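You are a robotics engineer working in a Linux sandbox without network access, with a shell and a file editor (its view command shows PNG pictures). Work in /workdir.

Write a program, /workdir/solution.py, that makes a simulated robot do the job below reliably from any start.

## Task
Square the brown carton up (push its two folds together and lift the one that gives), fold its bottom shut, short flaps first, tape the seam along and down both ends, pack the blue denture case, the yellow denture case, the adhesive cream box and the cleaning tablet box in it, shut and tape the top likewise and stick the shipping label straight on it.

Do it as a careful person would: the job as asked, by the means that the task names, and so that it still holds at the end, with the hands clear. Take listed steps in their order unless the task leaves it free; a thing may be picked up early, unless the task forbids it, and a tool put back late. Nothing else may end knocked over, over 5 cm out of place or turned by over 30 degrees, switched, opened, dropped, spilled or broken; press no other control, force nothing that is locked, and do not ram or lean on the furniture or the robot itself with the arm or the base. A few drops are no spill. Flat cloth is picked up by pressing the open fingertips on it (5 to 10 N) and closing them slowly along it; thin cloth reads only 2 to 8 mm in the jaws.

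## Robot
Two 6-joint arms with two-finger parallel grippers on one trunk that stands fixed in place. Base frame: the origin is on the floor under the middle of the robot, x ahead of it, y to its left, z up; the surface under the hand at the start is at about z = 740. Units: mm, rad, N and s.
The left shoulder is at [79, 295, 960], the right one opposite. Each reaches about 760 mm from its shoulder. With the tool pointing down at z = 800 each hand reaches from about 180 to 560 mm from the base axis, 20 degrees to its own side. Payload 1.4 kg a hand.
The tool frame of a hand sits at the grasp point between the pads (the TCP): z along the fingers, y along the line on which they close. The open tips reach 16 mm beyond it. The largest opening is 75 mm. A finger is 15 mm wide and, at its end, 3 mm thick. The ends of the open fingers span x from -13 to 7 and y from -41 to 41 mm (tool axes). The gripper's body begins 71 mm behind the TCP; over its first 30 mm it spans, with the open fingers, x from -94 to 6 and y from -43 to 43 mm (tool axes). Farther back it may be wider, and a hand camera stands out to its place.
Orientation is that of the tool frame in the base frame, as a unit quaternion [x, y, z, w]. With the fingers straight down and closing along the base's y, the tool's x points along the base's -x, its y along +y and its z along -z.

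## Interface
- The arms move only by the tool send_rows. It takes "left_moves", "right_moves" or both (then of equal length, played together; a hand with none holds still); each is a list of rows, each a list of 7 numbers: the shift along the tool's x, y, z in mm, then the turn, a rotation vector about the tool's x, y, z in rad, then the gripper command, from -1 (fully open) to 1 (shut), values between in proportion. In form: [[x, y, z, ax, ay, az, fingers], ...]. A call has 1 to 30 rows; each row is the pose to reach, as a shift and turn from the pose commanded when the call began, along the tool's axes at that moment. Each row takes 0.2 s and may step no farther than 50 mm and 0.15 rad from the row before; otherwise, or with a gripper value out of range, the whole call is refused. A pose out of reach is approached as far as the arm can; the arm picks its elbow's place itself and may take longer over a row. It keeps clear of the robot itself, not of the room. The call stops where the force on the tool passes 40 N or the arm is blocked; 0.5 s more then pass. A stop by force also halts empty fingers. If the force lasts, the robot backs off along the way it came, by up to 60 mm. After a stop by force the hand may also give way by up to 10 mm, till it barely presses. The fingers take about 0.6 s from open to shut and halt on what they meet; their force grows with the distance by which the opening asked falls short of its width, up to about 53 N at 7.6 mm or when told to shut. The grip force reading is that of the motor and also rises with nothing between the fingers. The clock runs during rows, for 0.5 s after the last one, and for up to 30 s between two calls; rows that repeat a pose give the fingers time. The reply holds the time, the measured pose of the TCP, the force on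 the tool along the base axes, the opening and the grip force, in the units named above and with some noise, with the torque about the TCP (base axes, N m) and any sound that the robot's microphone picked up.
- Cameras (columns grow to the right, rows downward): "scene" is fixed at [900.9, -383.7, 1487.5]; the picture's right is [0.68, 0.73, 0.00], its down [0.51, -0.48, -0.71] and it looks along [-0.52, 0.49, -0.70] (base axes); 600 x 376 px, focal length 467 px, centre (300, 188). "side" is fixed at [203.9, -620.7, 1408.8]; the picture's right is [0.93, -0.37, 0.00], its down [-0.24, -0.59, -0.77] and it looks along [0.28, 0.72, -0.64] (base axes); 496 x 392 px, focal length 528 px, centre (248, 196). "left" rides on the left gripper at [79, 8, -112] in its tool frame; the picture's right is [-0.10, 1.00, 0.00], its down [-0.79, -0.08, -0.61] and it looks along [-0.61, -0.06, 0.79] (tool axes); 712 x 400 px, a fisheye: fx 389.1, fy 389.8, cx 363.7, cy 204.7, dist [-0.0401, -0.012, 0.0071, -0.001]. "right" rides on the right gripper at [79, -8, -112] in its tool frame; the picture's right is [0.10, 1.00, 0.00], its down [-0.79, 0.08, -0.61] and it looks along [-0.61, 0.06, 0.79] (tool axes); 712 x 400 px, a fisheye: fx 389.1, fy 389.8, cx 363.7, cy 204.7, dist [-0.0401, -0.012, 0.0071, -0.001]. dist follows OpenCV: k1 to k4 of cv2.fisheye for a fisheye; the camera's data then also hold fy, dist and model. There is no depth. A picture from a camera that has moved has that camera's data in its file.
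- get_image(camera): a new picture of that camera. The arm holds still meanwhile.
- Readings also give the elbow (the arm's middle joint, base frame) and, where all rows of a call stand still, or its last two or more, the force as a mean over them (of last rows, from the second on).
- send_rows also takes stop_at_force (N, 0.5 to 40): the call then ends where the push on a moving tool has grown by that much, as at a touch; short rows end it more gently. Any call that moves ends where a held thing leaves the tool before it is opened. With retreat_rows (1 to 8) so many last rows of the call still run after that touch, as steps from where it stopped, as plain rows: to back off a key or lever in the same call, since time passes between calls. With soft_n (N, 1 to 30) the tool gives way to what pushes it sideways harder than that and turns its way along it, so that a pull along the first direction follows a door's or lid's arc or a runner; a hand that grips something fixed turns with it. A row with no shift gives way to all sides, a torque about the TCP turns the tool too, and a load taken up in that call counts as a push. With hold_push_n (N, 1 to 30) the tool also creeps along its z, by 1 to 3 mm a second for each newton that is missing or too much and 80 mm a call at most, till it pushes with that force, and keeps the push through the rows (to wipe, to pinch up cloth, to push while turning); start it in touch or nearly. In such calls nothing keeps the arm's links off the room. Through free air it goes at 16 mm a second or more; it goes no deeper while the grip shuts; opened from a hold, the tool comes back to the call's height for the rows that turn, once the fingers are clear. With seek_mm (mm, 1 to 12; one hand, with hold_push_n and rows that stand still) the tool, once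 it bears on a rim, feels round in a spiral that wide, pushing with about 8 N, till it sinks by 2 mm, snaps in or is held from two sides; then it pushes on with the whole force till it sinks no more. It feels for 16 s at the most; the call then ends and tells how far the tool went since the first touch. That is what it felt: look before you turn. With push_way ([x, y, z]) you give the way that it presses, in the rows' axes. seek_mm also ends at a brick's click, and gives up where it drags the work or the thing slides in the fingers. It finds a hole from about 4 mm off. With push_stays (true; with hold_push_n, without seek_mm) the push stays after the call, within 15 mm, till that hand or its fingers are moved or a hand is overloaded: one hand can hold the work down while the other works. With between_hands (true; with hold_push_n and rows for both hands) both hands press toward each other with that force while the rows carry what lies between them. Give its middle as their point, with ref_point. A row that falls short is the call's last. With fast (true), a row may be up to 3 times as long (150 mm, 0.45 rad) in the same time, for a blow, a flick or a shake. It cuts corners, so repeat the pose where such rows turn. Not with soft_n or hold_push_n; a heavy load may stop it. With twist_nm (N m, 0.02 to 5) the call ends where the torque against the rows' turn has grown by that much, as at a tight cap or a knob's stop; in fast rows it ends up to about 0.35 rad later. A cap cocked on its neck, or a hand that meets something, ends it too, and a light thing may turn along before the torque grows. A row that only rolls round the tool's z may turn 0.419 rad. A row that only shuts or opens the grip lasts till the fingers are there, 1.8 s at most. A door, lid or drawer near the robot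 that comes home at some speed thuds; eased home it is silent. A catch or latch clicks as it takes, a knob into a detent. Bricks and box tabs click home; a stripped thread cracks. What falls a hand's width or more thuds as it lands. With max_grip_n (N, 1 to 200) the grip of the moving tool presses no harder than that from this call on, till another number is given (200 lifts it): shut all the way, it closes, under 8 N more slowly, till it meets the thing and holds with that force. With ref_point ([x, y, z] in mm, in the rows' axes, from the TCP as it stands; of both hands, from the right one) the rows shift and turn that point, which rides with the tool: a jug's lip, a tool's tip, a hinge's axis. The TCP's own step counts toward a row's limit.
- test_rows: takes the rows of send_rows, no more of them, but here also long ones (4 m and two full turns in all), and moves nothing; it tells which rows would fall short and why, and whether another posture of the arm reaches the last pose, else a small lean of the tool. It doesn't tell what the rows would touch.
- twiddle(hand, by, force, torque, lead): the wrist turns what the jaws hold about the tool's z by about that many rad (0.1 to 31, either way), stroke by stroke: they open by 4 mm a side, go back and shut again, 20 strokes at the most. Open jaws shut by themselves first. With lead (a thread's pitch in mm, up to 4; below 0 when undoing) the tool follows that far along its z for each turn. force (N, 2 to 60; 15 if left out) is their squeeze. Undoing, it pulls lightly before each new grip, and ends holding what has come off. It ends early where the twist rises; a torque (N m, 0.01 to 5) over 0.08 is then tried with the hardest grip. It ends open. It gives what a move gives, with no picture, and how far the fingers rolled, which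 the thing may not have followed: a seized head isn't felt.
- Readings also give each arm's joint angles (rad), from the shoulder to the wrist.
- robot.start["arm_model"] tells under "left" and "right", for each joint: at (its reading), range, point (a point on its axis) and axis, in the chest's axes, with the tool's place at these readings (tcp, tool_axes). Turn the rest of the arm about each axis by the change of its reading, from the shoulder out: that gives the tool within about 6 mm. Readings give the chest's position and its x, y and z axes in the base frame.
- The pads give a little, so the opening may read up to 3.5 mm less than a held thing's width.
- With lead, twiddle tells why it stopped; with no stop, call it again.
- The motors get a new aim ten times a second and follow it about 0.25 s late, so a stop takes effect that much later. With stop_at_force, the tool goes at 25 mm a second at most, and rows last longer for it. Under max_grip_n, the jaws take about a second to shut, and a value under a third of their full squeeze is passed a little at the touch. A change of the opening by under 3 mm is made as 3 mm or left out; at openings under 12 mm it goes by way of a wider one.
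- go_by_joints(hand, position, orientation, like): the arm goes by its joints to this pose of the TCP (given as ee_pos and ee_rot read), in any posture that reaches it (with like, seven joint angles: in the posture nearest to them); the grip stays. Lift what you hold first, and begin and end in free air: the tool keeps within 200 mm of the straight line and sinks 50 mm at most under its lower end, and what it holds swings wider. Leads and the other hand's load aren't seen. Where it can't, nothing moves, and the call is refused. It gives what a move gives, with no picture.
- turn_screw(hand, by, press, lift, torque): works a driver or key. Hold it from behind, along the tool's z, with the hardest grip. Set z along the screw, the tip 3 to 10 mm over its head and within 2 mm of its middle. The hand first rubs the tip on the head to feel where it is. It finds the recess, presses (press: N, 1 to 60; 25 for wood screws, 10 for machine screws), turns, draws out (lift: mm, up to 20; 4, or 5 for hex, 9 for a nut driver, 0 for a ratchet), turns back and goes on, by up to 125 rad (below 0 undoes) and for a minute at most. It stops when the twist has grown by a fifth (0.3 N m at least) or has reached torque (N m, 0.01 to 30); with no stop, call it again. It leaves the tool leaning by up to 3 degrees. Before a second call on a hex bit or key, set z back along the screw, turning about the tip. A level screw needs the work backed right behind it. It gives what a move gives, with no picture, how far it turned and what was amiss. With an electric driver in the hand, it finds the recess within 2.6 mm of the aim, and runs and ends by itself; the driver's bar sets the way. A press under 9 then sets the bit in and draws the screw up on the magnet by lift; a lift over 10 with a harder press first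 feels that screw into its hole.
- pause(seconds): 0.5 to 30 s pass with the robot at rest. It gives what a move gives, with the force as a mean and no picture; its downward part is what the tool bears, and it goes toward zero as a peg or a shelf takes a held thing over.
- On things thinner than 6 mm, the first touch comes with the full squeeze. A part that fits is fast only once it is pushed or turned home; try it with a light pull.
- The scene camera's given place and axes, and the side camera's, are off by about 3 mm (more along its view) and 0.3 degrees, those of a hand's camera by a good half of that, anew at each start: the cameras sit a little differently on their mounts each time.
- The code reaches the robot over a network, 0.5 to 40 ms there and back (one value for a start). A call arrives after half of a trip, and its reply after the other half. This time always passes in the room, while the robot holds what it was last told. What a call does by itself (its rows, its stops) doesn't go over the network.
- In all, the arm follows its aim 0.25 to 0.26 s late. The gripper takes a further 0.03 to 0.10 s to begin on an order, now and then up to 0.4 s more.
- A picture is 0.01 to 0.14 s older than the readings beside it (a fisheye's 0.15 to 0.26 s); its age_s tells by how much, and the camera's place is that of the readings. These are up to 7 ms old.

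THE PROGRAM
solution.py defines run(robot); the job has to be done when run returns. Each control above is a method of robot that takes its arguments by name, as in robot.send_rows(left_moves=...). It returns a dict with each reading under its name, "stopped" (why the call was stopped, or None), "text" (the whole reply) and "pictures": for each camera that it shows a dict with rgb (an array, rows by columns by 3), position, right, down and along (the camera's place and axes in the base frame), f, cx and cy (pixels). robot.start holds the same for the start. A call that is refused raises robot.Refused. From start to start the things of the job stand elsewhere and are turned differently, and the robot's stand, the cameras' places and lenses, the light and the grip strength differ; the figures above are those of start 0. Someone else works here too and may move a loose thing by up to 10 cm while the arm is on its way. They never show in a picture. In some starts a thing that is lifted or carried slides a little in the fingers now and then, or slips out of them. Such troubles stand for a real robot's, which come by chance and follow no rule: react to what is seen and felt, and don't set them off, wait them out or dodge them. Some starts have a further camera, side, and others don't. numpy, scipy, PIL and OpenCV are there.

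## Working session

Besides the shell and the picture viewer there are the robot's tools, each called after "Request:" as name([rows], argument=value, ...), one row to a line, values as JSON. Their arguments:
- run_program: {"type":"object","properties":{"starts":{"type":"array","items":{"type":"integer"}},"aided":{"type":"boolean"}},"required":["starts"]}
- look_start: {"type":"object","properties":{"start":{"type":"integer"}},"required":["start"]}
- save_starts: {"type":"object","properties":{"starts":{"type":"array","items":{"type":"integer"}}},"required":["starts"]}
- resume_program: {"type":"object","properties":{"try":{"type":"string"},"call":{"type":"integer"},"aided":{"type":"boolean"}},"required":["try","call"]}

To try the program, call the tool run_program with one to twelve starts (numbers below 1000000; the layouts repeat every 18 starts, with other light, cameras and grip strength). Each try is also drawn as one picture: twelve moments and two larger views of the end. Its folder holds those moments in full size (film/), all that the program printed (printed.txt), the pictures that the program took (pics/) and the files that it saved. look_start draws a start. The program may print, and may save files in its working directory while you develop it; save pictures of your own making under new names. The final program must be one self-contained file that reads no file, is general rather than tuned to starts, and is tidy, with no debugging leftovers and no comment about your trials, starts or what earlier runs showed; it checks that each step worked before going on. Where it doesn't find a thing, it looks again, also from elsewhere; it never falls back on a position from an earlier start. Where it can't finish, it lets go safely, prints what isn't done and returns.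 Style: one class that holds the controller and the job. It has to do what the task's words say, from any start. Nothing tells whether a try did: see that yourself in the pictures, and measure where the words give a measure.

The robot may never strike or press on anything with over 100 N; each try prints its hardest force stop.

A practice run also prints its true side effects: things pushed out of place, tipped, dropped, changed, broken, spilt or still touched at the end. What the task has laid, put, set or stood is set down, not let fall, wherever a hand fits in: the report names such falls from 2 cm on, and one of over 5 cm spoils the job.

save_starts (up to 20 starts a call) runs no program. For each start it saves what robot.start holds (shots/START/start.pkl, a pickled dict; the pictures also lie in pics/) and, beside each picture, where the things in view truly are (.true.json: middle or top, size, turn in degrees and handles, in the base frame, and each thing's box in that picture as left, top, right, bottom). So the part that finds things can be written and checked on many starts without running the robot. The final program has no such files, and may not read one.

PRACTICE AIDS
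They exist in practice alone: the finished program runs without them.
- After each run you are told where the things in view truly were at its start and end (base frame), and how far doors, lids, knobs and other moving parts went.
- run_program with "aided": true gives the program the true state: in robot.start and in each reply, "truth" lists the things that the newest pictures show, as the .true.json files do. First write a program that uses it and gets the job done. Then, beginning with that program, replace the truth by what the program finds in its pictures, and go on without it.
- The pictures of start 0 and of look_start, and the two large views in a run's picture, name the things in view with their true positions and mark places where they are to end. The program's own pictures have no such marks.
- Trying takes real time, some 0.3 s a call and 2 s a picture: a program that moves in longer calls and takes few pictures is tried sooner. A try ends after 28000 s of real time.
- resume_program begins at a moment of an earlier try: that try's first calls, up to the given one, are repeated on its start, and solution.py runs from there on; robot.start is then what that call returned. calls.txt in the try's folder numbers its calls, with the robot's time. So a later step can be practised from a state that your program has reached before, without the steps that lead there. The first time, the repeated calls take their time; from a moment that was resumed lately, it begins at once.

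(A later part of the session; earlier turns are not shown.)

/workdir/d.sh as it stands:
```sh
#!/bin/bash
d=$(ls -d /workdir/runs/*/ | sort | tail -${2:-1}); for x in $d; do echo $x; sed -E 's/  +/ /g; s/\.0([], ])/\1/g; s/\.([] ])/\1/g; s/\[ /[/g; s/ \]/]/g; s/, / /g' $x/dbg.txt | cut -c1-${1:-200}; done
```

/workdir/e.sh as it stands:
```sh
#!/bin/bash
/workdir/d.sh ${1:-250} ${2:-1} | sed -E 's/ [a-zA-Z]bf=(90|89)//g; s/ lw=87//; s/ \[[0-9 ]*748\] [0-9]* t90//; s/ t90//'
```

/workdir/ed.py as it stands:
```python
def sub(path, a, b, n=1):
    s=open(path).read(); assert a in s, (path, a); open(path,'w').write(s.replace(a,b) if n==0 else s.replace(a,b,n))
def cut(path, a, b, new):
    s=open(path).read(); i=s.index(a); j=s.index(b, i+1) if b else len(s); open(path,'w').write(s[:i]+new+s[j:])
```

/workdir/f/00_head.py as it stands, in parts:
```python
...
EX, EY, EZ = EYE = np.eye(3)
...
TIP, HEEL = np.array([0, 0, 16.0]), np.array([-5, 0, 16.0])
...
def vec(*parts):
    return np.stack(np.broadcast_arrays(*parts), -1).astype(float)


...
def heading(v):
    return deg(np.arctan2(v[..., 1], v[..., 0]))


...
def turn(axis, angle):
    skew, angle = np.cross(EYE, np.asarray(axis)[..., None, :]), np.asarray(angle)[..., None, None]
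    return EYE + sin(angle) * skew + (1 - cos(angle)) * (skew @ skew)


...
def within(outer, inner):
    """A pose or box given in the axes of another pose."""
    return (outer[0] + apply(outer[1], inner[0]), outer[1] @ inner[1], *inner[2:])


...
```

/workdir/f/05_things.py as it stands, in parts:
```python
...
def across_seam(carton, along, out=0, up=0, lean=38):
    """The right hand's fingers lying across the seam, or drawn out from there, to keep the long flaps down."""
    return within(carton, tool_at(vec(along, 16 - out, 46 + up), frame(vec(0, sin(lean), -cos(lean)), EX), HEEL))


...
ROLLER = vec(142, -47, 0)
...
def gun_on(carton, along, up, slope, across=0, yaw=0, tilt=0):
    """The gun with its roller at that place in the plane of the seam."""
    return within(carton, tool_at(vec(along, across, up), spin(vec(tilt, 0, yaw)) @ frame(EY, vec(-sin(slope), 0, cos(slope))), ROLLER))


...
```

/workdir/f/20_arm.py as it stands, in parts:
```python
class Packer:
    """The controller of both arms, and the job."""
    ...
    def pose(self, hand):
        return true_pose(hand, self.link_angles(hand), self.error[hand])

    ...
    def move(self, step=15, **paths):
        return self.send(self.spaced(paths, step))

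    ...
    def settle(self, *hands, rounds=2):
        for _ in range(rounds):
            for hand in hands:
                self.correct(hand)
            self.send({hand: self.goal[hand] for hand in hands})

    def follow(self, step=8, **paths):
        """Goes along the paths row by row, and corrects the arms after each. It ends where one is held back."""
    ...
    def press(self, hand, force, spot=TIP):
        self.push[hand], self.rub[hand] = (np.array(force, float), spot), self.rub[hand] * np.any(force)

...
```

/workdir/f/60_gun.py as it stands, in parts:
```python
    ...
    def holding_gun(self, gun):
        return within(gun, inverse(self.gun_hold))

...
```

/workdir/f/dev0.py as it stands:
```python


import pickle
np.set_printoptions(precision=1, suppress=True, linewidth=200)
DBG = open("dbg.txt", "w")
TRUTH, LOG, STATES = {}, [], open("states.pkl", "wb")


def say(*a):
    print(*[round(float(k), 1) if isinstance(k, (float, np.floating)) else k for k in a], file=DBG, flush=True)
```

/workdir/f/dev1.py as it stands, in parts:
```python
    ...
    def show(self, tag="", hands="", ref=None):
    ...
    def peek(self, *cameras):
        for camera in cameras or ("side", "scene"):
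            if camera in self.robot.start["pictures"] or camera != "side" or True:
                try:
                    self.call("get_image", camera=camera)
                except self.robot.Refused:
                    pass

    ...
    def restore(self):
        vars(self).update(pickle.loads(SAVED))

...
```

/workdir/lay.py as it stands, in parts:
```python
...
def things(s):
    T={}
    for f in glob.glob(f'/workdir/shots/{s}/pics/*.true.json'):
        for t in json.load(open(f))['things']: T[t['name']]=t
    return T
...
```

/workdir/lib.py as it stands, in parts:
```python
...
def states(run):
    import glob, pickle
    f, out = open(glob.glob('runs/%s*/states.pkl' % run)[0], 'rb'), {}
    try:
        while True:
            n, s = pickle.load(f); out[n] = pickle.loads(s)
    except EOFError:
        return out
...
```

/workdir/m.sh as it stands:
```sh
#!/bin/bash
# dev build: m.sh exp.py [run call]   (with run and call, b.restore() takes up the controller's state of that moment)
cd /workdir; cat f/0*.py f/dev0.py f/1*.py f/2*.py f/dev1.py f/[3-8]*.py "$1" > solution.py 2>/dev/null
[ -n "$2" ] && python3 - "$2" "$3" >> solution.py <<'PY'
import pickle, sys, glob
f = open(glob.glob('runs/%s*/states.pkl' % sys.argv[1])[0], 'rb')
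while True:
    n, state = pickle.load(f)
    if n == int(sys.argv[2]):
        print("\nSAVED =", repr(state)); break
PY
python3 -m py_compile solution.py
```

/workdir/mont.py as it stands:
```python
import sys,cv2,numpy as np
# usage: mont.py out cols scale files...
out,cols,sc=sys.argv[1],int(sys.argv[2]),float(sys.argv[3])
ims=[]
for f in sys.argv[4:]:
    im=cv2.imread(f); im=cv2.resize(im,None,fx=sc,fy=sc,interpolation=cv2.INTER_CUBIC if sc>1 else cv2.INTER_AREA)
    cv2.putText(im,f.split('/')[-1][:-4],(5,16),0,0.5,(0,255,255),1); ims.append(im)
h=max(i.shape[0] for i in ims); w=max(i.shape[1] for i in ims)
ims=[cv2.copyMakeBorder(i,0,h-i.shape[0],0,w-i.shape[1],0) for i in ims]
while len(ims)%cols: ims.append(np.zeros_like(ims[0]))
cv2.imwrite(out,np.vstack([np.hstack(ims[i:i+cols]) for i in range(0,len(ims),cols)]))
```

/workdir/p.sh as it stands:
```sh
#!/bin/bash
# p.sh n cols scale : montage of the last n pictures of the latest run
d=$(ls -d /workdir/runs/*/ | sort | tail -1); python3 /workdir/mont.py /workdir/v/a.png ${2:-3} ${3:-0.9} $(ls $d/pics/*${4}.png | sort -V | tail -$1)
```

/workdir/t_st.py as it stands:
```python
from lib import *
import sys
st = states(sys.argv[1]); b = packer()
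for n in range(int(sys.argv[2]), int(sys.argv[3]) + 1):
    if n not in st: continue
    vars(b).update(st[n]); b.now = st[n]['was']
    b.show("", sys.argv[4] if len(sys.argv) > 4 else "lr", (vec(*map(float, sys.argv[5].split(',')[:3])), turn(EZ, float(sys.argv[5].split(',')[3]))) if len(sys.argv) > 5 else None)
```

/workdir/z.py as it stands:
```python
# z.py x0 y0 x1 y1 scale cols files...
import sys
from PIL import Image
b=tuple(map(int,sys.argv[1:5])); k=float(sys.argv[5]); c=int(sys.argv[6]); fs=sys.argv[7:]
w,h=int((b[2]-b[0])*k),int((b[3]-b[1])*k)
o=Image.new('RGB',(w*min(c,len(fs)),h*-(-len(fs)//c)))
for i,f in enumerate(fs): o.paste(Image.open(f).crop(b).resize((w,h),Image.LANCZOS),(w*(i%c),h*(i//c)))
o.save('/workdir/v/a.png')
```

```bash
cd /workdir && ./e.sh | sed -E "s/'size.*'tilt'//; s/'foot_top_z'://; s/ltf=90 lw=88 rtf=90//" | grep -v -E "push (-[123]|[6-8])|gripped b|set b"
```

```text
/workdir/runs/078_start5/
station [10.8 -65.7 21.2] [409.3 45.2 790] 16.9
long [75 -63.2 -35.8 3.3 14.4] 9.5
second [-1.1 13.7 -22.4 -5.6 -1.3 -1.4] 13.5
612 shorts btf=-15 Ftf=-15 ltf=96 rtf=99 |l [1 14 42] e [1 0 0] 0 F [-1 -1 0]
624 roll btf=59 Ftf=-15 ltf=96 rtf=99 |l [-1 15 42] e [-1 0 0] 0 F [-1 3 2] |r [-47 -26 71] e [1 2 -1] 1 F [0 -3 0]
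627 outside btf=59 Ftf=-15 ltf=85 rtf=88 |l [1 125 89] e [0 1 -2] 0 F [0 -1 -1] |r [-47 -26 71] e [1 2 -1] 1 F [0 -2 0]
631 push 1 btf=59 Ftf=-5 ltf=86 rtf=88 [411 35 750] 18 t92 |l [3 68 102] e [2 -4 0] 1 F [-1 -5 2] |r [-49 -40 74] e [-1 -10 0] 2 F [0 5 1]
632 push 13 btf=56 ltf=85 rtf=88 [413 28 749] 17 t91 |l [4 58 101] e [3 -3 0] 1 F [-1 -5 1] |r [-49 -46 76] e [-2 -14 -1] 4 F [0 6 0]
633 push 25 btf=50 Ftf=10 ltf=85 rtf=88 |l [3 48 99] e [2 -2 0] 1 F [-2 -5 0] |r [-50 -49 80] e [-2 -15 -1] 4 F [1 5 0]
634 push 37 btf=46 Ftf=21 ltf=86 lw=88 rtf=88 |l [3 38 94] e [2 -2 1] 1 F [-1 -5 -2] |r [-50 -52 82] e [-2 -14 -1] 4 F [1 4 -1]
635 push 49 btf=45 Ftf=30 ltf=87 lw=88 rtf=88 |l [2 32 89] e [1 1 3] 1 F [-1 -5 -5] |r [-50 -53 82] e [-3 -15 -1] 4 F [1 4 0]
639 push 97 btf=45 Ftf=90 ltf=89 lw=88 rtf=89 |l [0 9 51] e [-1 -7 7] 2 F [0 3 -7] |r [-51 -55 81] e [-3 -17 -2] 4 F [-1 0 1]
641 both btf=33 Ftf=90 ltf=89 lw=88 rtf=89 |l [0 9 51] e [-1 -7 6] 2 F [0 3 -7] |r [-48 -21 147] e [0 2 -1] 0 F [1 0 -1]
642 creased btf=33 Ftf=50 ltf=88 lw=88 rtf=87
650 down btf=33 Ftf=50 ltf=88 lw=88 rtf=87 |r [30 23 124] e [0 1 1] 0 F [0 0 1]
653 down btf=48 Ftf=50 ltf=88 lw=88 rtf=88 |r [30 49 110] e [0 -1 0] 0 F [-1 1 -1]
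656 down btf=50 Ftf=51 ltf=88 lw=88 rtf=88 |r [29 48 95] e [-1 8 11] 3 F [0 -1 -4]
660 down btf=82 Ftf=85 ltf=89 lw=88 rtf=89 |r [31 24 55] e [1 4 6] 1 F [0 -3 -8]
662 hold btf=85 Ftf=90  |r [30 20 48] e [0 4 2] 1 F [0 -2 -11]
gun width 21.9
683 tape btf=85 Ftf=90  |l [-115 0 -20] e [1 0 0] 0 F [0 0 -1]
685 tape btf=85 Ftf=90  |l [-111 1 -12] e [-2 1 -2] 0 F [1 0 -1]
TEXT 686 heard: rip snap rip
rip689 690 tape btf=85 Ftf=90  |l [-109 -2 45] e [0 -2 3] 1 F [5 -2 -3]
691 tape btf=85 Ftf=90  |l [-112 1 46] e [0 1 0] 0 F [1 -3 -4]
692 tape btf=85 Ftf=90  |l [-109 -1 71] e [1 -1 3] 0 F [1 -6 -6]
693 tape btf=85 Ftf=90  |l [-87 2 66] e [-1 2 -2] 1 F [1 -4 -4]
695 tape btf=85 Ftf=90  |l [-72 -3 65] e [4 -3 4] 1 F [1 -3 -6]
rip696 rip698 699 tape btf=90 Ftf=90  |l [-41 1 60] e [-1 1 -2] 1 F [1 -3 -10]
rip701 rip703 rip707 rip711 rip713 rip715 rip718 722 tape btf=90 Ftf=90  |l [87 0 61] e [1 0 -1] 0 F [1 -1 -8]
727 tape btf=90 Ftf=90  |l [86 -2 65] e [-11 -2 -1] 3 F [0 0 -2]
729 tape btf=90 Ftf=90  |l [115 2 62] e [-1 2 0] 1 F [-1 -1 -2]
730 tape btf=90 Ftf=90  |l [120 0 44] e [4 0 4] 0 F [-1 -1 -2]
732 tape btf=90 Ftf=90  |l [108 0 24] e [-1 0 -6] 1 F [-2 -1 -3]
736 tape btf=90 Ftf=90  |l [106 0 -8] e [-3 0 2] 1 F [-5 0 -4]
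TEXT 740 heard: snap
743 tape btf=90 Ftf=90  |l [114 -2 -6] e [2 -2 8] 1 F [-4 -1 -6]
label [24.7 34.9 9.4 -0.4] 13.5
 label [6.1 1.6 8] 1 {: 0  [815 832]}
 label [4 -0.3 16] 1 {: 10  [815 847]}
775 peeling btf=90 Ftf=90  [-97 109 -25] |r [-37 -1 22] e [-1 -1 -3] 1 F [-2 0 1]
 label [13 -0.9 71] 0 {: 51  [844 929]}
778 peeled btf=90 Ftf=90  [-97 109 -25] |r [-13 -1 104] e [-2 -1 -6] 1 F [0 0 -1]
 label [59.3 -0.7 88] 1 {: 47  [888 969]}
783 over btf=90 Ftf=90  [1 -72 -50] |r [29 0 119] e [0 0 -1] 0 F [-1 0 1]
 label [35.3 1.1 40] 1 {: 47  [840 920]}
789 laying btf=90 Ftf=90  [1 -72 -50] |r [4 1 70] e [0 1 0] 0 F [0 0 0]
 label [9 1.2 17] 1 {: 16  [840 875]}
795 laying btf=90 Ftf=90  [1 -72 -50] |r [-34 1 26] e [-1 1 1] 0 F [1 0 -1]
 label [4.9 0.9 11] 1 {: 2  [840 863]}
799 laying btf=90 Ftf=90  [-2 -73 -50] |r [-38 1 13] e [3 1 5] 1 F [0 0 -1]
rub [2.2 0 0.2] 13.1
804 dab btf=90 Ftf=90  [-2 -73 -50] |l [45 0 1] e [0 0 2] 0 F [0 0 -6]
809 dab btf=90 Ftf=90 ltf=89 lw=88 rtf=89 [-2 -73 -50] |l [20 0 1] e [0 0 2] 0 F [0 1 -5]
 label [0.2 -3.4 0] 0 {: 1  [840 841]}
814 let go btf=90 Ftf=90 ltf=89 lw=88 rtf=89 [-4 -74 -50] |r [-90 -1 6] e [1 -1 -2] 0 F [-1 0 -1]
820 dab btf=90 Ftf=90 ltf=89 lw=88 rtf=89 [-4 -74 -50] |l [-4 -1 1] e [1 -1 2] 1 F [0 1 -4]
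825 dab btf=90 Ftf=90 ltf=89 lw=88 rtf=89 [-4 -74 -50] |l [-30 0 1] e [0 0 2] 0 F [0 1 -3]
830 dab btf=90 Ftf=90 ltf=89 lw=88 rtf=89 [-4 -74 -50] |l [-51 -1 0] e [-1 -1 1] 1 F [0 1 -3]
 label [0.2 -3.4 0] 0 {: 0  [840 840]}
834 done btf=90 Ftf=90 ltf=89 lw=88 rtf=89 [-4 -74 -50] |r [-158 -322 163] e [0 0 -2] 0 F [-1 0 1]
```

```bash
cd /workdir && ls runs/078_start5/pics/*.png | xargs -n1 basename | tr '\n' ' '; ./p.sh 12 4 0.7
```

```text
649_side.png 650_scene.png 701_side.png 702_scene.png 733_side.png 734_scene.png 816_side.png 817_scene.png 818_side.png 819_scene.png 824_right.png 830_side.png 831_right.png 833_side.png 834_right.png 836_side.png 837_right.png 841_side.png 842_right.png 847_side.png 848_right.png 853_side.png 854_right.png 857_side.png 858_right.png 873_side.png 874_right.png 893_side.png 894_right.png 
```

View /workdir/v/a.png

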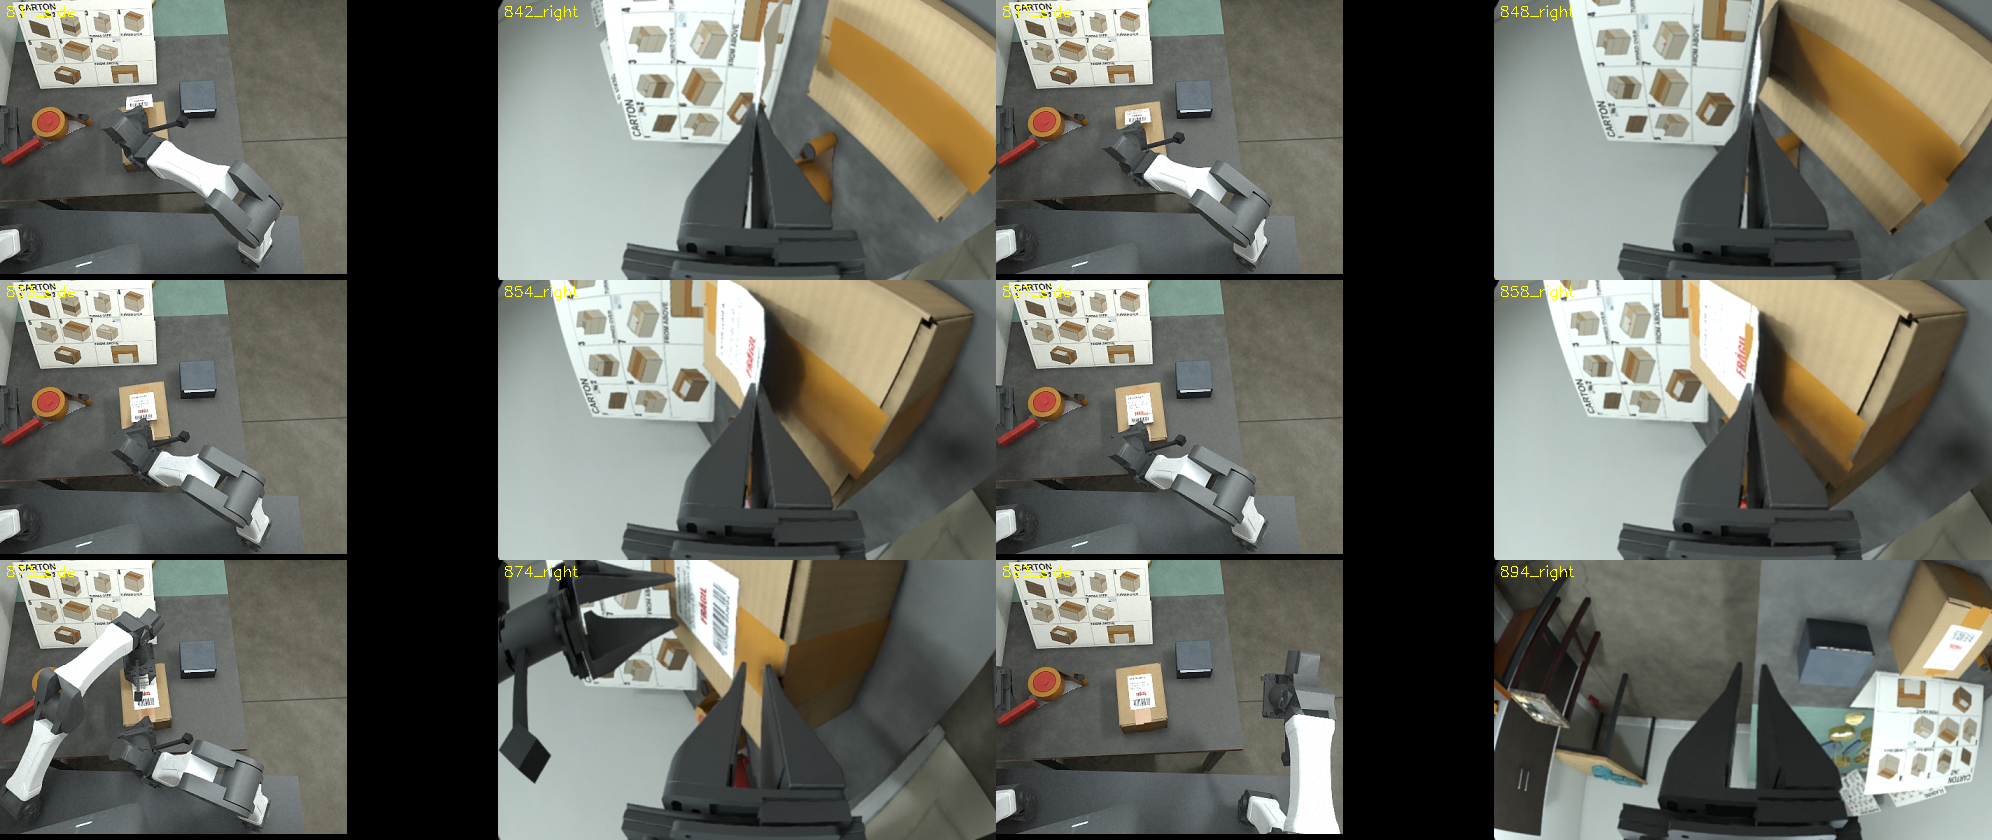

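View /workdir/runs/078_start5/film.png

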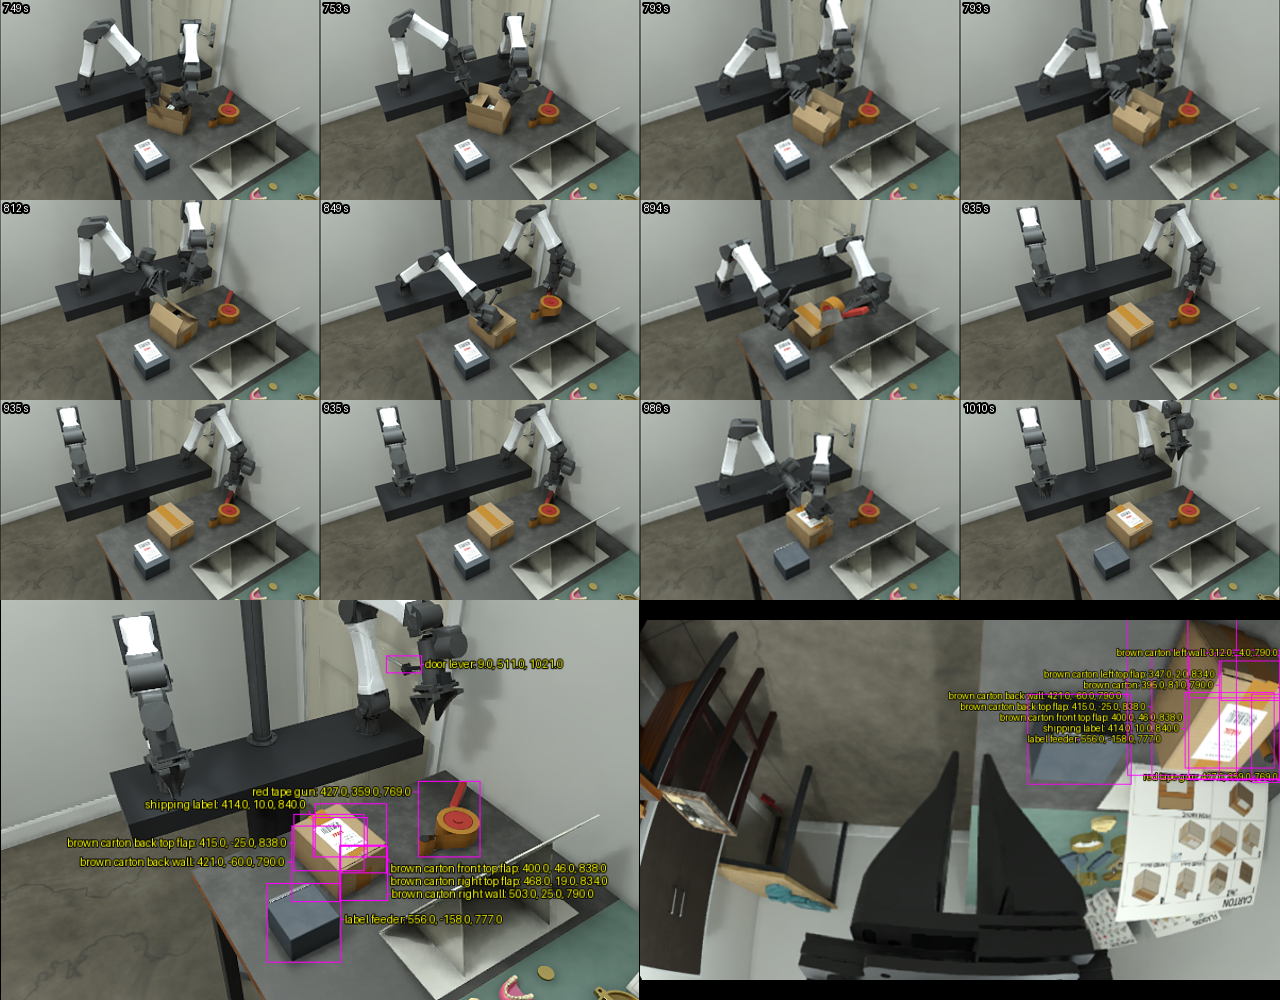

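```bash
cd /workdir && python3 z.py 260 150 400 280 6 2 runs/078_start5/pics/734_scene.png runs/078_start5/pics/817_scene.png; python3 t_st.py 078 722 743 l 410,10,790,10 | sed -E 's/  +/ /g; s/^([0-9]+).*\|/\1/; s/\.([] ])/\1/g' | tr '\n' ';'
```

```text
722l [94 18 61] e [ 1 0 -1] 0 F [ 1 0 -8];723l [94 18 61] e [ 1 0 -1] 0 F [ 1 -1 -8];724l [94 18 61] e [ 1 0 -1] 0 F [ 1 -1 -8];725l [94 18 61] e [ 1 0 -1] 0 F [ 1 0 -8];726l [94 18 61] e [ 1 0 -1] 0 F [ 1 0 -8];727l [93 16 65] e [-11 -3 -1] 3 F [ 0 0 -2];728l [117 16 68] e [ 3 -3 4] 1 F [-1 0 -3];729l [122 22 62] e [-1 2 0] 1 F [-1 -1 -2];730l [127 20 44] e [4 0 4] 0 F [-1 -1 -2];731l [116 22 33] e [-4 2 -2] 1 F [-2 -1 -3];732l [116 19 24] e [-1 0 -6] 1 F [-2 -1 -3];733l [114 17 22] e [-3 -2 2] 1 F [-5 -1 -3];734l [113 18 20] e [-3 -2 10] 1 F [-5 0 -3];735l [113 18 5] e [-3 -1 5] 1 F [-5 0 -4];736l [113 19 -8] e [-3 -1 2] 1 F [-5 0 -4];737l [114 19 -30] e [ -1 0 -17] 1 F [-5 0 -3];738l [113 19 -25] e [ -2 0 -11] 1 F [-5 0 -2];739l [113 19 -15] e [-2 0 0] 1 F [-4 0 -2];740l [114 19 -13] e [-2 0 3] 1 F [-4 0 -3];741l [115 19 -9] e [-2 0 7] 1 F [-4 -1 -4];742l [118 18 -6] e [ 0 -1 9] 1 F [-4 -1 -5];743l [122 18 -6] e [ 3 -2 8] 1 F [-4 -1 -6];
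```

View /workdir/v/a.png

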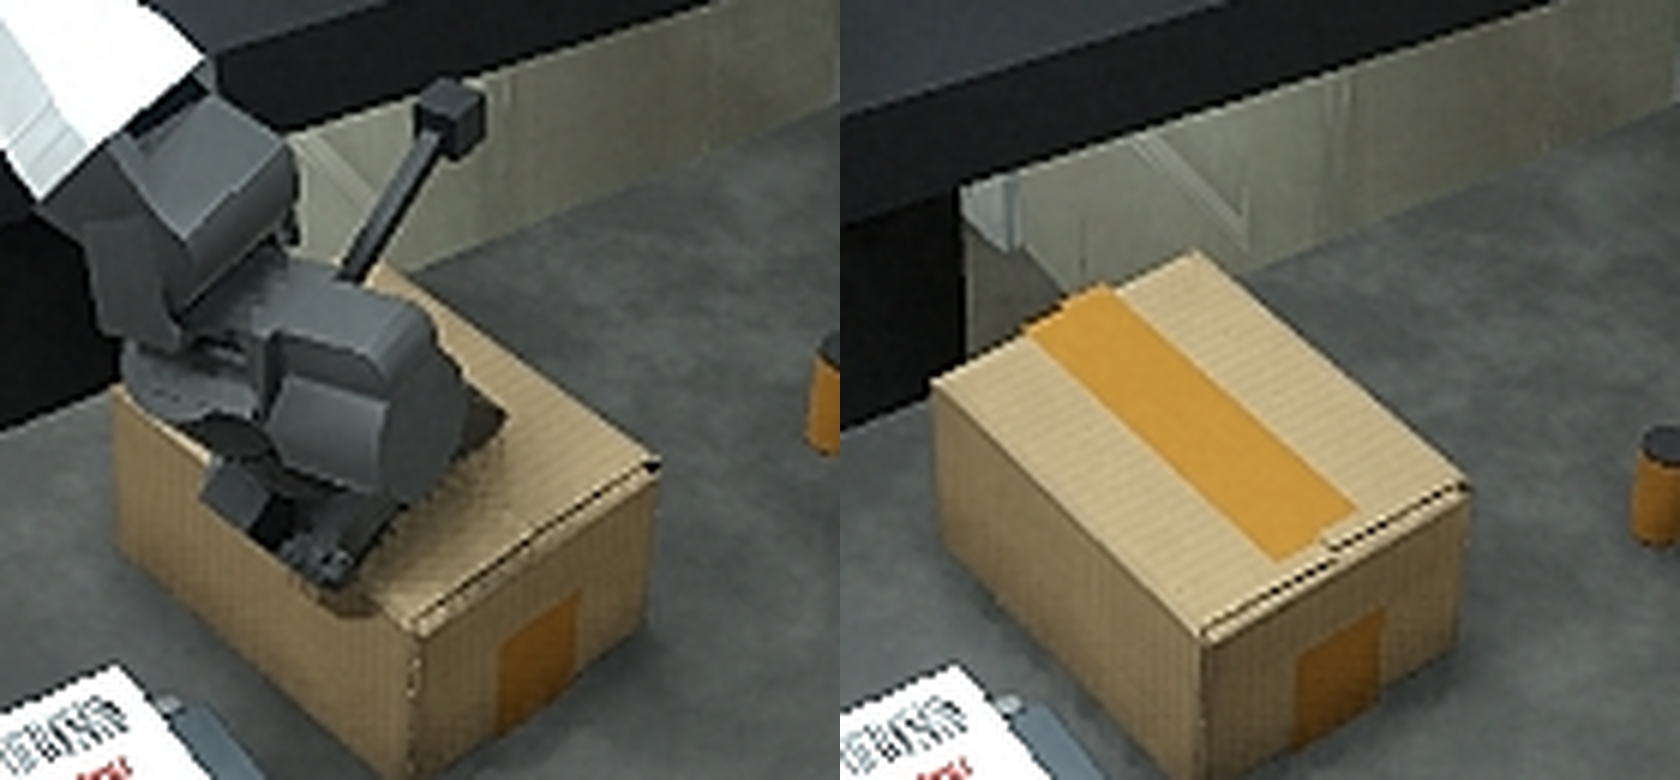

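```bash
cd /workdir && sed -E 's/  +/ /g; s/\.0([], ])/\1/g; s/\.([] ])/\1/g; s/\[ /[/g; s/ [a-zA-Z]+[fw]=-?[0-9]+//g; s/\|r.*//; s/ \[[0-9, ]*\] -1[0-9]* t9.//; s/TEXT ([0-9]+) heard: /\1/' runs/055_start5/dbg.txt | tail -12 | cut -c1-90; cat > x8.py <<'EOF'


def run(robot):
    b = Packer(robot); b.restore()
    carton = b.things["carton"][:2]; carton[0][2] = 790
    spot = within(b.gun_hold, (ROLLER, EYE))[0]
    def go(along, up, slope, f, yaw=0, step=12):
        b.press("left", carton[1] @ vec(f[0], 0, f[1]), spot)
        b.follow(step, left=b.holding_gun(gun_on(carton, along, up, slope, 0, yaw)))
        b.show("%s %s %s" % (slope, f, yaw), "l", carton)
        g = TRUTH["red tape gun"]; mine = within(b.pose("left"), b.gun_hold)
        say("      gun", (vec(*g["centre"]) - mine[0]) @ carton[1], g["yaw"], g["tilt"], g.get("foot_top_z"), (vec(*TRUTH["right wall"]["centre"]) - carton[0]) @ carton[1])
    b.move(right=across_seam(carton, -15, 14, 25))
    b.follow(12, right=across_seam(carton, -15, 14, 3))
    b.press("right", -15 * EZ, HEEL)
    b.settle("right", rounds=1)
    b.peek()
    go(97, 66, 40, (0, 0), step=25); go(116, 62, 38, (0, 0), step=25); go(114, 44, 38, (0, 0), step=25); go(109, 40, 38, (-1.5, 0))
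    b.heard = ""; z = 40
    for slope, f, yaw in (38, 4.5, 0), (30, 4.5, 0), (30, 4.5, -4), (30, 4.5, 4), (30, 7, 0), (20, 6, 0):
        z -= 4
        go(109, z, slope, (-f, 0), yaw)
        b.peek("scene", "left") if z == 36 else 0
        if "rip" in b.heard: break
    go(109, -10, slope, (-f, 0), yaw)
    b.peek("scene", "left")
EOF
./m.sh x8.py 078 722
```

```text
335 hold |l [87.7 1 60.3] e [-0.3 1 -1.7] 1.6 F [0.4 -0.5 -7.2] 
337 free |l [95.1 0.1 67.9] e [-1.9 0.1 1.9] 0.6 F [-0.2 -0.7 -2 ]
341 free |l [115.7 0.3 61.7] e [-0.3 0.3 -0.3] 0.2 F [-0.3 -0.1 -1.6]
345 free |l [115.4 1 38.3] e [-0.6 1 0.3] 0.4 F [0.1 -0.2 -0.5]
348rip
349 wall |l [107.9 2.2 39.5] e [-1.1 2.2 1.5] 1.9 F [-3.7 -0.7 -1.9]
352 wall |l [108.2 -1.2 20.6] e [-0.8 -1.2 0.6] 1 F [-3.5 -0.1 -2.6]
354rip
355 wall |l [107.8 -1.3 0.1] e [-1.2 -1.3 0.1] 0.8 F [-3.8 0.2 -3.5]
360 tip 45 |l [106.7 1.4 -2.9] e [-2.3 1.4 -2.9] 1.4 F [-3.6 0.2 -0.5]
363snap
363 tip 52 |l [107.6 -1.9 2.3] e [-1.4 -1.9 2.3] 1 F [-3.3 0.7 0.4]
```

Request:
resume_program(try="078_start5", call=722, aided=true)

```text
start 5: the program crashed; ended at 912 s after 27 calls; force stops 0; side effects: pk carton front top is still touched; pk gun is still touched; carton leaflet is still touched; picture: runs/079_start5/film.png
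truly, at the start (base frame, mm): blue denture case middle [568.0, 219.0, 758.0], turned -82.0 degrees; brown carton inside top [348.0, 178.0, 813.0], turned -86.0 degrees; yellow denture case middle [569.0, 84.0, 758.0], turned 11.0 degrees; adhesive cream box middle [366.0, -171.0, 752.0], turned 144.0 degrees; cleaning tablet box middle [573.0, -31.0, 757.0], turned -102.0 degrees; shipping label middle [530.0, -160.0, 815.0], turned -86.0 degrees; brown carton left bottom flap middle [308.0, 200.0, 748.0], turned to 0.0 degrees (shut 90.0, open 0.0); brown carton left wall middle [388.0, 206.0, 748.0], turned to 2.0 degrees (shut 90.0, open 0.0); brown carton front bottom flap middle [306.0, 175.0, 742.0], turned to 0.0 degrees (shut 90.0, open 0.0); brown carton left top flap middle [468.0, 211.0, 748.0], turned to 0.0 degrees (shut 90.0, open 0.0); brown carton front top flap middle [474.0, 187.0, 742.0], turned to 0.0 degrees (shut 90.0, open 0.0); brown carton back bottom flap middle [316.0, 35.0, 751.0], turned to 0.0 degrees (shut 90.0, open 0.0); brown carton back wall middle [400.0, 41.0, 751.0], turned to 178.0 degrees (shut 90.0, open 0.0); red tape gun middle [418.0, 395.0, 769.0], turned 9.0 degrees; brown carton right bottom flap middle [322.0, 10.0, 744.0], turned to -0.0 degrees (shut 90.0, open 0.0); brown carton right wall middle [402.0, 16.0, 744.0], turned to 2.0 degrees (shut 90.0, open 0.0)
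truly, at the end (base frame, mm): brown carton middle [400.0, 84.0, 790.0], turned 9.0 degrees; shipping label middle [530.0, -160.0, 815.0], turned -86.0 degrees; brown carton front top flap middle [405.0, 49.0, 838.0], turned to 90.3 degrees (shut 90.0, open 0.0); brown carton back top flap middle [421.0, -22.0, 838.0], turned to 90.3 degrees (shut 90.0, open 0.0); brown carton left top flap middle [352.0, 5.0, 834.0], turned to 90.0 degrees (shut 90.0, open 0.0); red tape gun middle [629.0, 92.0, 924.0], turned -164.0 degrees; brown carton right top flap middle [474.0, 22.0, 834.0], turned to 90.0 degrees (shut 90.0, open 0.0); brown carton back wall middle [426.0, -57.0, 790.0], turned to 91.9 degrees (shut 90.0, open 0.0); brown carton left wall middle [317.0, -1.0, 790.0], turned to 88.1 degrees (shut 90.0, open 0.0); brown carton right wall middle [509.0, 28.0, 790.0], turned to 88.1 degrees (shut 90.0, open 0.0); carton leaflet middle [746.0, 198.0, 873.0], turned -80.0 degrees; label feeder middle [556.0, -158.0, 777.0], turned -86.0 degrees; waxed upper denture middle [889.0, 142.0, 751.0], turned -2.0 degrees; knock-out disc middle [882.0, 236.0, 744.0], turned 4.0 degrees; flask bottom middle [1021.0, 55.0, 755.0], turned 0.0 degrees; flask lid middle [1018.0, 301.0, 746.0], turned 4.0 degrees
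truly, parts that move: brown carton left bottom flap turns from 90 (shut) to 0 (open) degrees: 0 at the start, 0 to 89.8 on the way, 89.7 at the end; brown carton left wall turns from 90 (shut) to 0 (open) degrees: 2 at the start, 2 to 88.1 on the way, 88.1 at the end; brown carton front bottom flap turns from 90 (shut) to 0 (open) degrees: 0 at the start, 0 to 90.1 on the way, 90 at the end; brown carton left top flap turns from 90 (shut) to 0 (open) degrees: 0 at the start, 0 to 97.3 on the way, 90 at the end; brown carton front top flap turns from 90 (shut) to 0 (open) degrees: 0 at the start, -15.3 to 90.3 on the way, 90.3 at the end; brown carton back bottom flap turns from 90 (shut) to 0 (open) degrees: 0 at the start, 0 to 0 on the way, 0 at the end; brown carton back wall turns from 90 (shut) to 0 (open) degrees: 178 at the start, 91.9 to 178 on the way, 91.9 at the end; brown carton right bottom flap turns from 90 (shut) to 0 (open) degrees: -0 at the start, -0 to 89.8 on the way, 89.7 at the end
Traceback (most recent call last):
  File "solution.py", line 1134, in run
    go(109, z, slope, (-f, 0), yaw)
    ~~^^^^^^^^^^^^^^^^^^^^^^^^^^^^^
  File "solution.py", line 1121, in go
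    b.follow(step, left=b.holding_gun(gun_on(carton, along, up, slope, 0, yaw)))
    ~~~~~~~~^^^^^^^^^^^^^^^^^^^^^^^^^^^^^^^^^^^^^^^^^^^^^^^^^^^^^^^^^^^^^^^^^^^^
  File "solution.py", line 472, in follow
    if getattr(self, "strict", 0) and "truth" in self.now and type(self.robot).__name__ != "Fake": self.show("", "lr"); self.peek(); raise SystemError("blocked")  #DEV
                                                                                                                                     ^^^^^^^^^^^^^^^^^^^^^^^^^^^^
SystemError: blocked
```

```bash
cd /workdir && ./e.sh | sed -E "s/ [a-zA-Z]+[fw]=-?[0-9]+//g"; ./p.sh 4 2 1.3
```

```text
/workdir/runs/079_start5/
729 40 (0 0) 0 |l [91 -2 74] e [-6 -2 8] 2 F [-1 -1 -3]
 gun [-2.3 -5.2 2] -166 90 [846 1136] [91.8 -27.3 0]
731 38 (0 0) 0 |l [117 -1 60] e [1 -1 -2] 1 F [-1 0 -2]
 gun [-2 -3.9 2.2] -165 90 [833 1123] [91.8 -27.3 0]
732 38 (0 0) 0 |l [116 0 46] e [2 0 2] 0 F [0 0 -1]
 gun [-2.4 -4.5 1.4] -165 90 [818 1107] [91.8 -27.3 0]
733 38 (-1.5 0) 0 |l [108 0 43] e [-1 0 3] 2 F [-2 0 -3]
 gun [-1.5 -2.5 0.5] -165 89 [814 1097] [91.8 -27.3 0]
734 38 (-4.5 0) 0 |l [106 -1 42] e [-3 -1 6] 2 F [-5 0 -4]
 gun [-0.4 -1.8 2] -165 90 [814 1097] [91.8 -27.3 0]
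739 30 (-4.5 0) 0 |l [107 -3 42] e [-2 -3 10] 1 F [-5 0 -6]
 gun [-0.9 0.6 1.4] -164 90 [813 1072] [91.8 -27.3 0]
740 30 (-4.5 0) -4 |l [108 -6 42] e [-1 -6 14] 3 F [-5 1 -7]
 gun [-1.4 4.3 -0.1] -167 89 [813 1066] [91.8 -27.3 0]
742 30 (-4.5 0) 4 |l [110 0 39] e [1 0 15] 4 F [-6 0 -11]
 gun [-0.3 -2 3] -160 89 [813 1063] [91.8 -27.3 0]
743 30 (-7 0) 0 |l [108 -2 40] e [-1 -2 20] 4 F [-8 1 -13]
 gun [-0.9 0.7 2.7] -163 90 [813 1062] [91.8 -27.3 0]
BLOCKED 747 26.2
747 |l [524 51 828] e [6 -7 22] 2 F [-6 0 -15] |r [397 28 838] e [-2 -1 -1] 0 F [0 0 -14]
```

View /workdir/v/a.png

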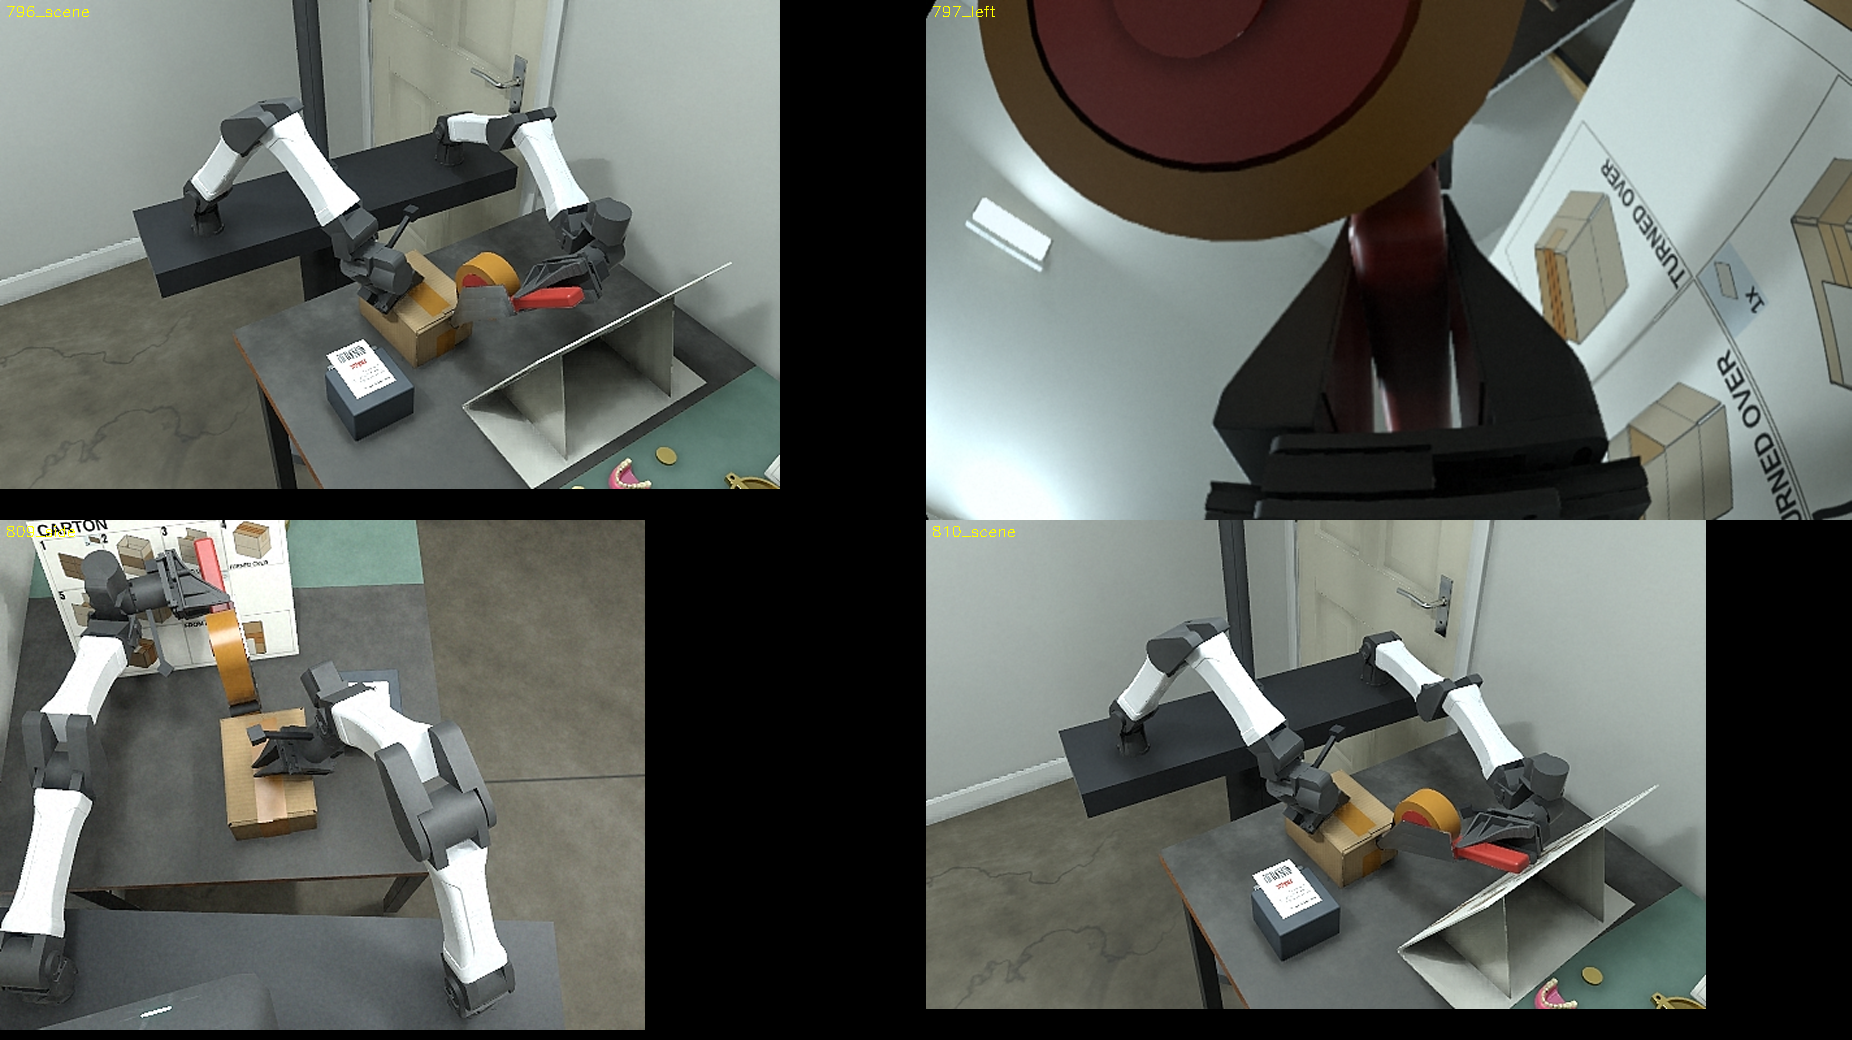

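```bash
cd /workdir && cat > t_x.py <<'EOF'
from lib import *
st = states('078'); last = None
for n in range(598, 745):
    T = {t['name'].replace('brown carton ', ''): t for t in st[n]['was'].get('truth') or []}
    if 'left wall' in T and 'right wall' in T:
        l, r = vec(*T['left wall']['centre']), vec(*T['right wall']['centre']); now = vec(*((l + r) / 2)[:2], heading(r - l))
    elif 'brown carton' in T:
        c = T['brown carton']; now = vec(*(vec(*c['centre']) - 71.5 * turn(EZ, c['yaw'])[:, 1])[:2], c['yaw'])
    else: continue
    if last is None or np.abs(now - last).max() > 1.2: print(n, now, end='; '); last = now
EOF
python3 t_x.py
```

```text
598 [341.   47.5  39.4]; 600 [397.9  50.2  23. ]; 601 [402.8  49.7  22. ]; 604 [407.   50.   21.8]; 614 [408.   48.5  21.5]; 621 [409.   50.   21.3]; 625 [406.6  49.2  21. ]; 629 [407.6  46.2  21. ]; 630 [409.5  42.8  20. ]; 631 [411.1  34.   18. ]; 632 [413.9  27.6  17. ]; 634 [415.9  26.6  17. ]; 636 [417.5  27.   16.8]; 642 [412.5  30.5  14.7]; 659 [415.   24.   13.2]; 700 [413.5  13.5   8.6]; 
```

```bash
cd /workdir && python3 - <<'EOF'
from ed import *
sub('x8.py', 'carton = b.things["carton"][:2]; carton[0][2] = 790', 'carton = vec(413.5, 13.5, 790), turn(EZ, 8.6)')
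sub('x8.py', 'gun_on(carton, along, up, slope, 0, yaw)', 'gun_on(carton, along, up, slope, 16, yaw)')
cut('x8.py', '    go(97, 66', None, '''    go(99, 68, 40, (0, 0), 6, step=25); go(116, 62, 38, (0, 0), 6, step=25); go(114, 40, 38, (0, 0), 6, step=25); go(109, 35, 38, (-1.5, 0), 6)
    b.heard = ""; z = 35
    for slope, f, yaw in (38, 4.5, 6), (38, 4.5, 4), (38, 4.5, 2), (38, 4.5, 0), (38, 4.5, -3), (34, 6, 0):
        z -= 2
        go(109, z, slope, (-f, 0), yaw)
        if "rip" in b.heard: break
    for yaw in yaw - 3, yaw - 6, yaw - 9:
        z -= 18
        go(109, z, slope, (-f, 0), yaw)
    b.peek("scene")
''')
sub('x8.py', 'g.get("foot_top_z"), ', '')
EOF
./m.sh x8.py 078 722
```

```text
(no output)
```

Request:
resume_program(try="078_start5", call=722, aided=true)

```text
start 5: the program ran to its end; ended at 912 s after 24 calls; force stops 0; side effects: pk carton back top is still touched; pk carton front top is still touched; pk gun is still touched; carton leaflet is still touched; picture: runs/080_start5/film.png
truly, at the start (base frame, mm): blue denture case middle [568.0, 219.0, 758.0], turned -82.0 degrees; brown carton inside top [348.0, 178.0, 813.0], turned -86.0 degrees; yellow denture case middle [569.0, 84.0, 758.0], turned 11.0 degrees; adhesive cream box middle [366.0, -171.0, 752.0], turned 144.0 degrees; cleaning tablet box middle [573.0, -31.0, 757.0], turned -102.0 degrees; shipping label middle [530.0, -160.0, 815.0], turned -86.0 degrees; brown carton left bottom flap middle [308.0, 200.0, 748.0], turned to 0.0 degrees (shut 90.0, open 0.0); brown carton left wall middle [388.0, 206.0, 748.0], turned to 2.0 degrees (shut 90.0, open 0.0); brown carton front bottom flap middle [306.0, 175.0, 742.0], turned to 0.0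 degrees (shut 90.0, open 0.0); brown carton left top flap middle [468.0, 211.0, 748.0], turned to 0.0 degrees (shut 90.0, open 0.0); brown carton front top flap middle [474.0, 187.0, 742.0], turned to 0.0 degrees (shut 90.0, open 0.0); brown carton back bottom flap middle [316.0, 35.0, 751.0], turned to 0.0 degrees (shut 90.0, open 0.0); brown carton back wall middle [400.0, 41.0, 751.0], turned to 178.0 degrees (shut 90.0, open 0.0); red tape gun middle [418.0, 395.0, 769.0], turned 9.0 degrees; brown carton right bottom flap middle [322.0, 10.0, 744.0], turned to -0.0 degrees (shut 90.0, open 0.0); brown carton right wall middle [402.0, 16.0, 744.0], turned to 2.0 degrees (shut 90.0, open 0.0)
truly, at the end (base frame, mm): brown carton middle [401.0, 84.0, 790.0], turned 9.0 degrees; shipping label middle [530.0, -160.0, 815.0], turned -86.0 degrees; brown carton back top flap middle [421.0, -22.0, 838.0], turned to 90.3 degrees (shut 90.0, open 0.0); brown carton front top flap middle [406.0, 49.0, 838.0], turned to 90.3 degrees (shut 90.0, open 0.0); brown carton left top flap middle [353.0, 5.0, 834.0], turned to 90.0 degrees (shut 90.0, open 0.0); red tape gun middle [600.0, 65.0, 882.0], turned -175.0 degrees; brown carton right top flap middle [474.0, 22.0, 834.0], turned to 90.0 degrees (shut 90.0, open 0.0); brown carton back wall middle [426.0, -57.0, 790.0], turned to 91.9 degrees (shut 90.0, open 0.0); brown carton left wall middle [318.0, -1.0, 790.0], turned to 88.1 degrees (shut 90.0, open 0.0); brown carton right wall middle [509.0, 28.0, 790.0], turned to 88.1 degrees (shut 90.0, open 0.0); carton leaflet middle [720.0, 203.0, 873.0], turned -86.0 degrees; label feeder middle [556.0, -158.0, 777.0], turned -86.0 degrees; waxed upper denture middle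 [889.0, 142.0, 751.0], turned -2.0 degrees; knock-out disc middle [882.0, 236.0, 744.0], turned 4.0 degrees; flask bottom middle [1021.0, 55.0, 755.0], turned 0.0 degrees
truly, parts that move: brown carton left bottom flap turns from 90 (shut) to 0 (open) degrees: 0 at the start, 0 to 0 on the way, 0 at the end; brown carton left wall turns from 90 (shut) to 0 (open) degrees: 2 at the start, 2 to 88.1 on the way, 88.1 at the end; brown carton front bottom flap turns from 90 (shut) to 0 (open) degrees: 0 at the start, 0 to 0 on the way, 0 at the end; brown carton left top flap turns from 90 (shut) to 0 (open) degrees: 0 at the start, 0 to 90 on the way, 90 at the end; brown carton front top flap turns from 90 (shut) to 0 (open) degrees: 0 at the start, 0 to 90.3 on the way, 90.3 at the end; brown carton back bottom flap turns from 90 (shut) to 0 (open) degrees: 0 at the start, 0 to 0 on the way, 0 at the end; brown carton back wall turns from 90 (shut) to 0 (open) degrees: 178 at the start, 91.9 to 178 on the way, 91.9 at the end; brown carton right bottom flap turns from 90 (shut) to 0 (open) degrees: -0 at the start, -0 to -0 on the way, -0 at the end
```

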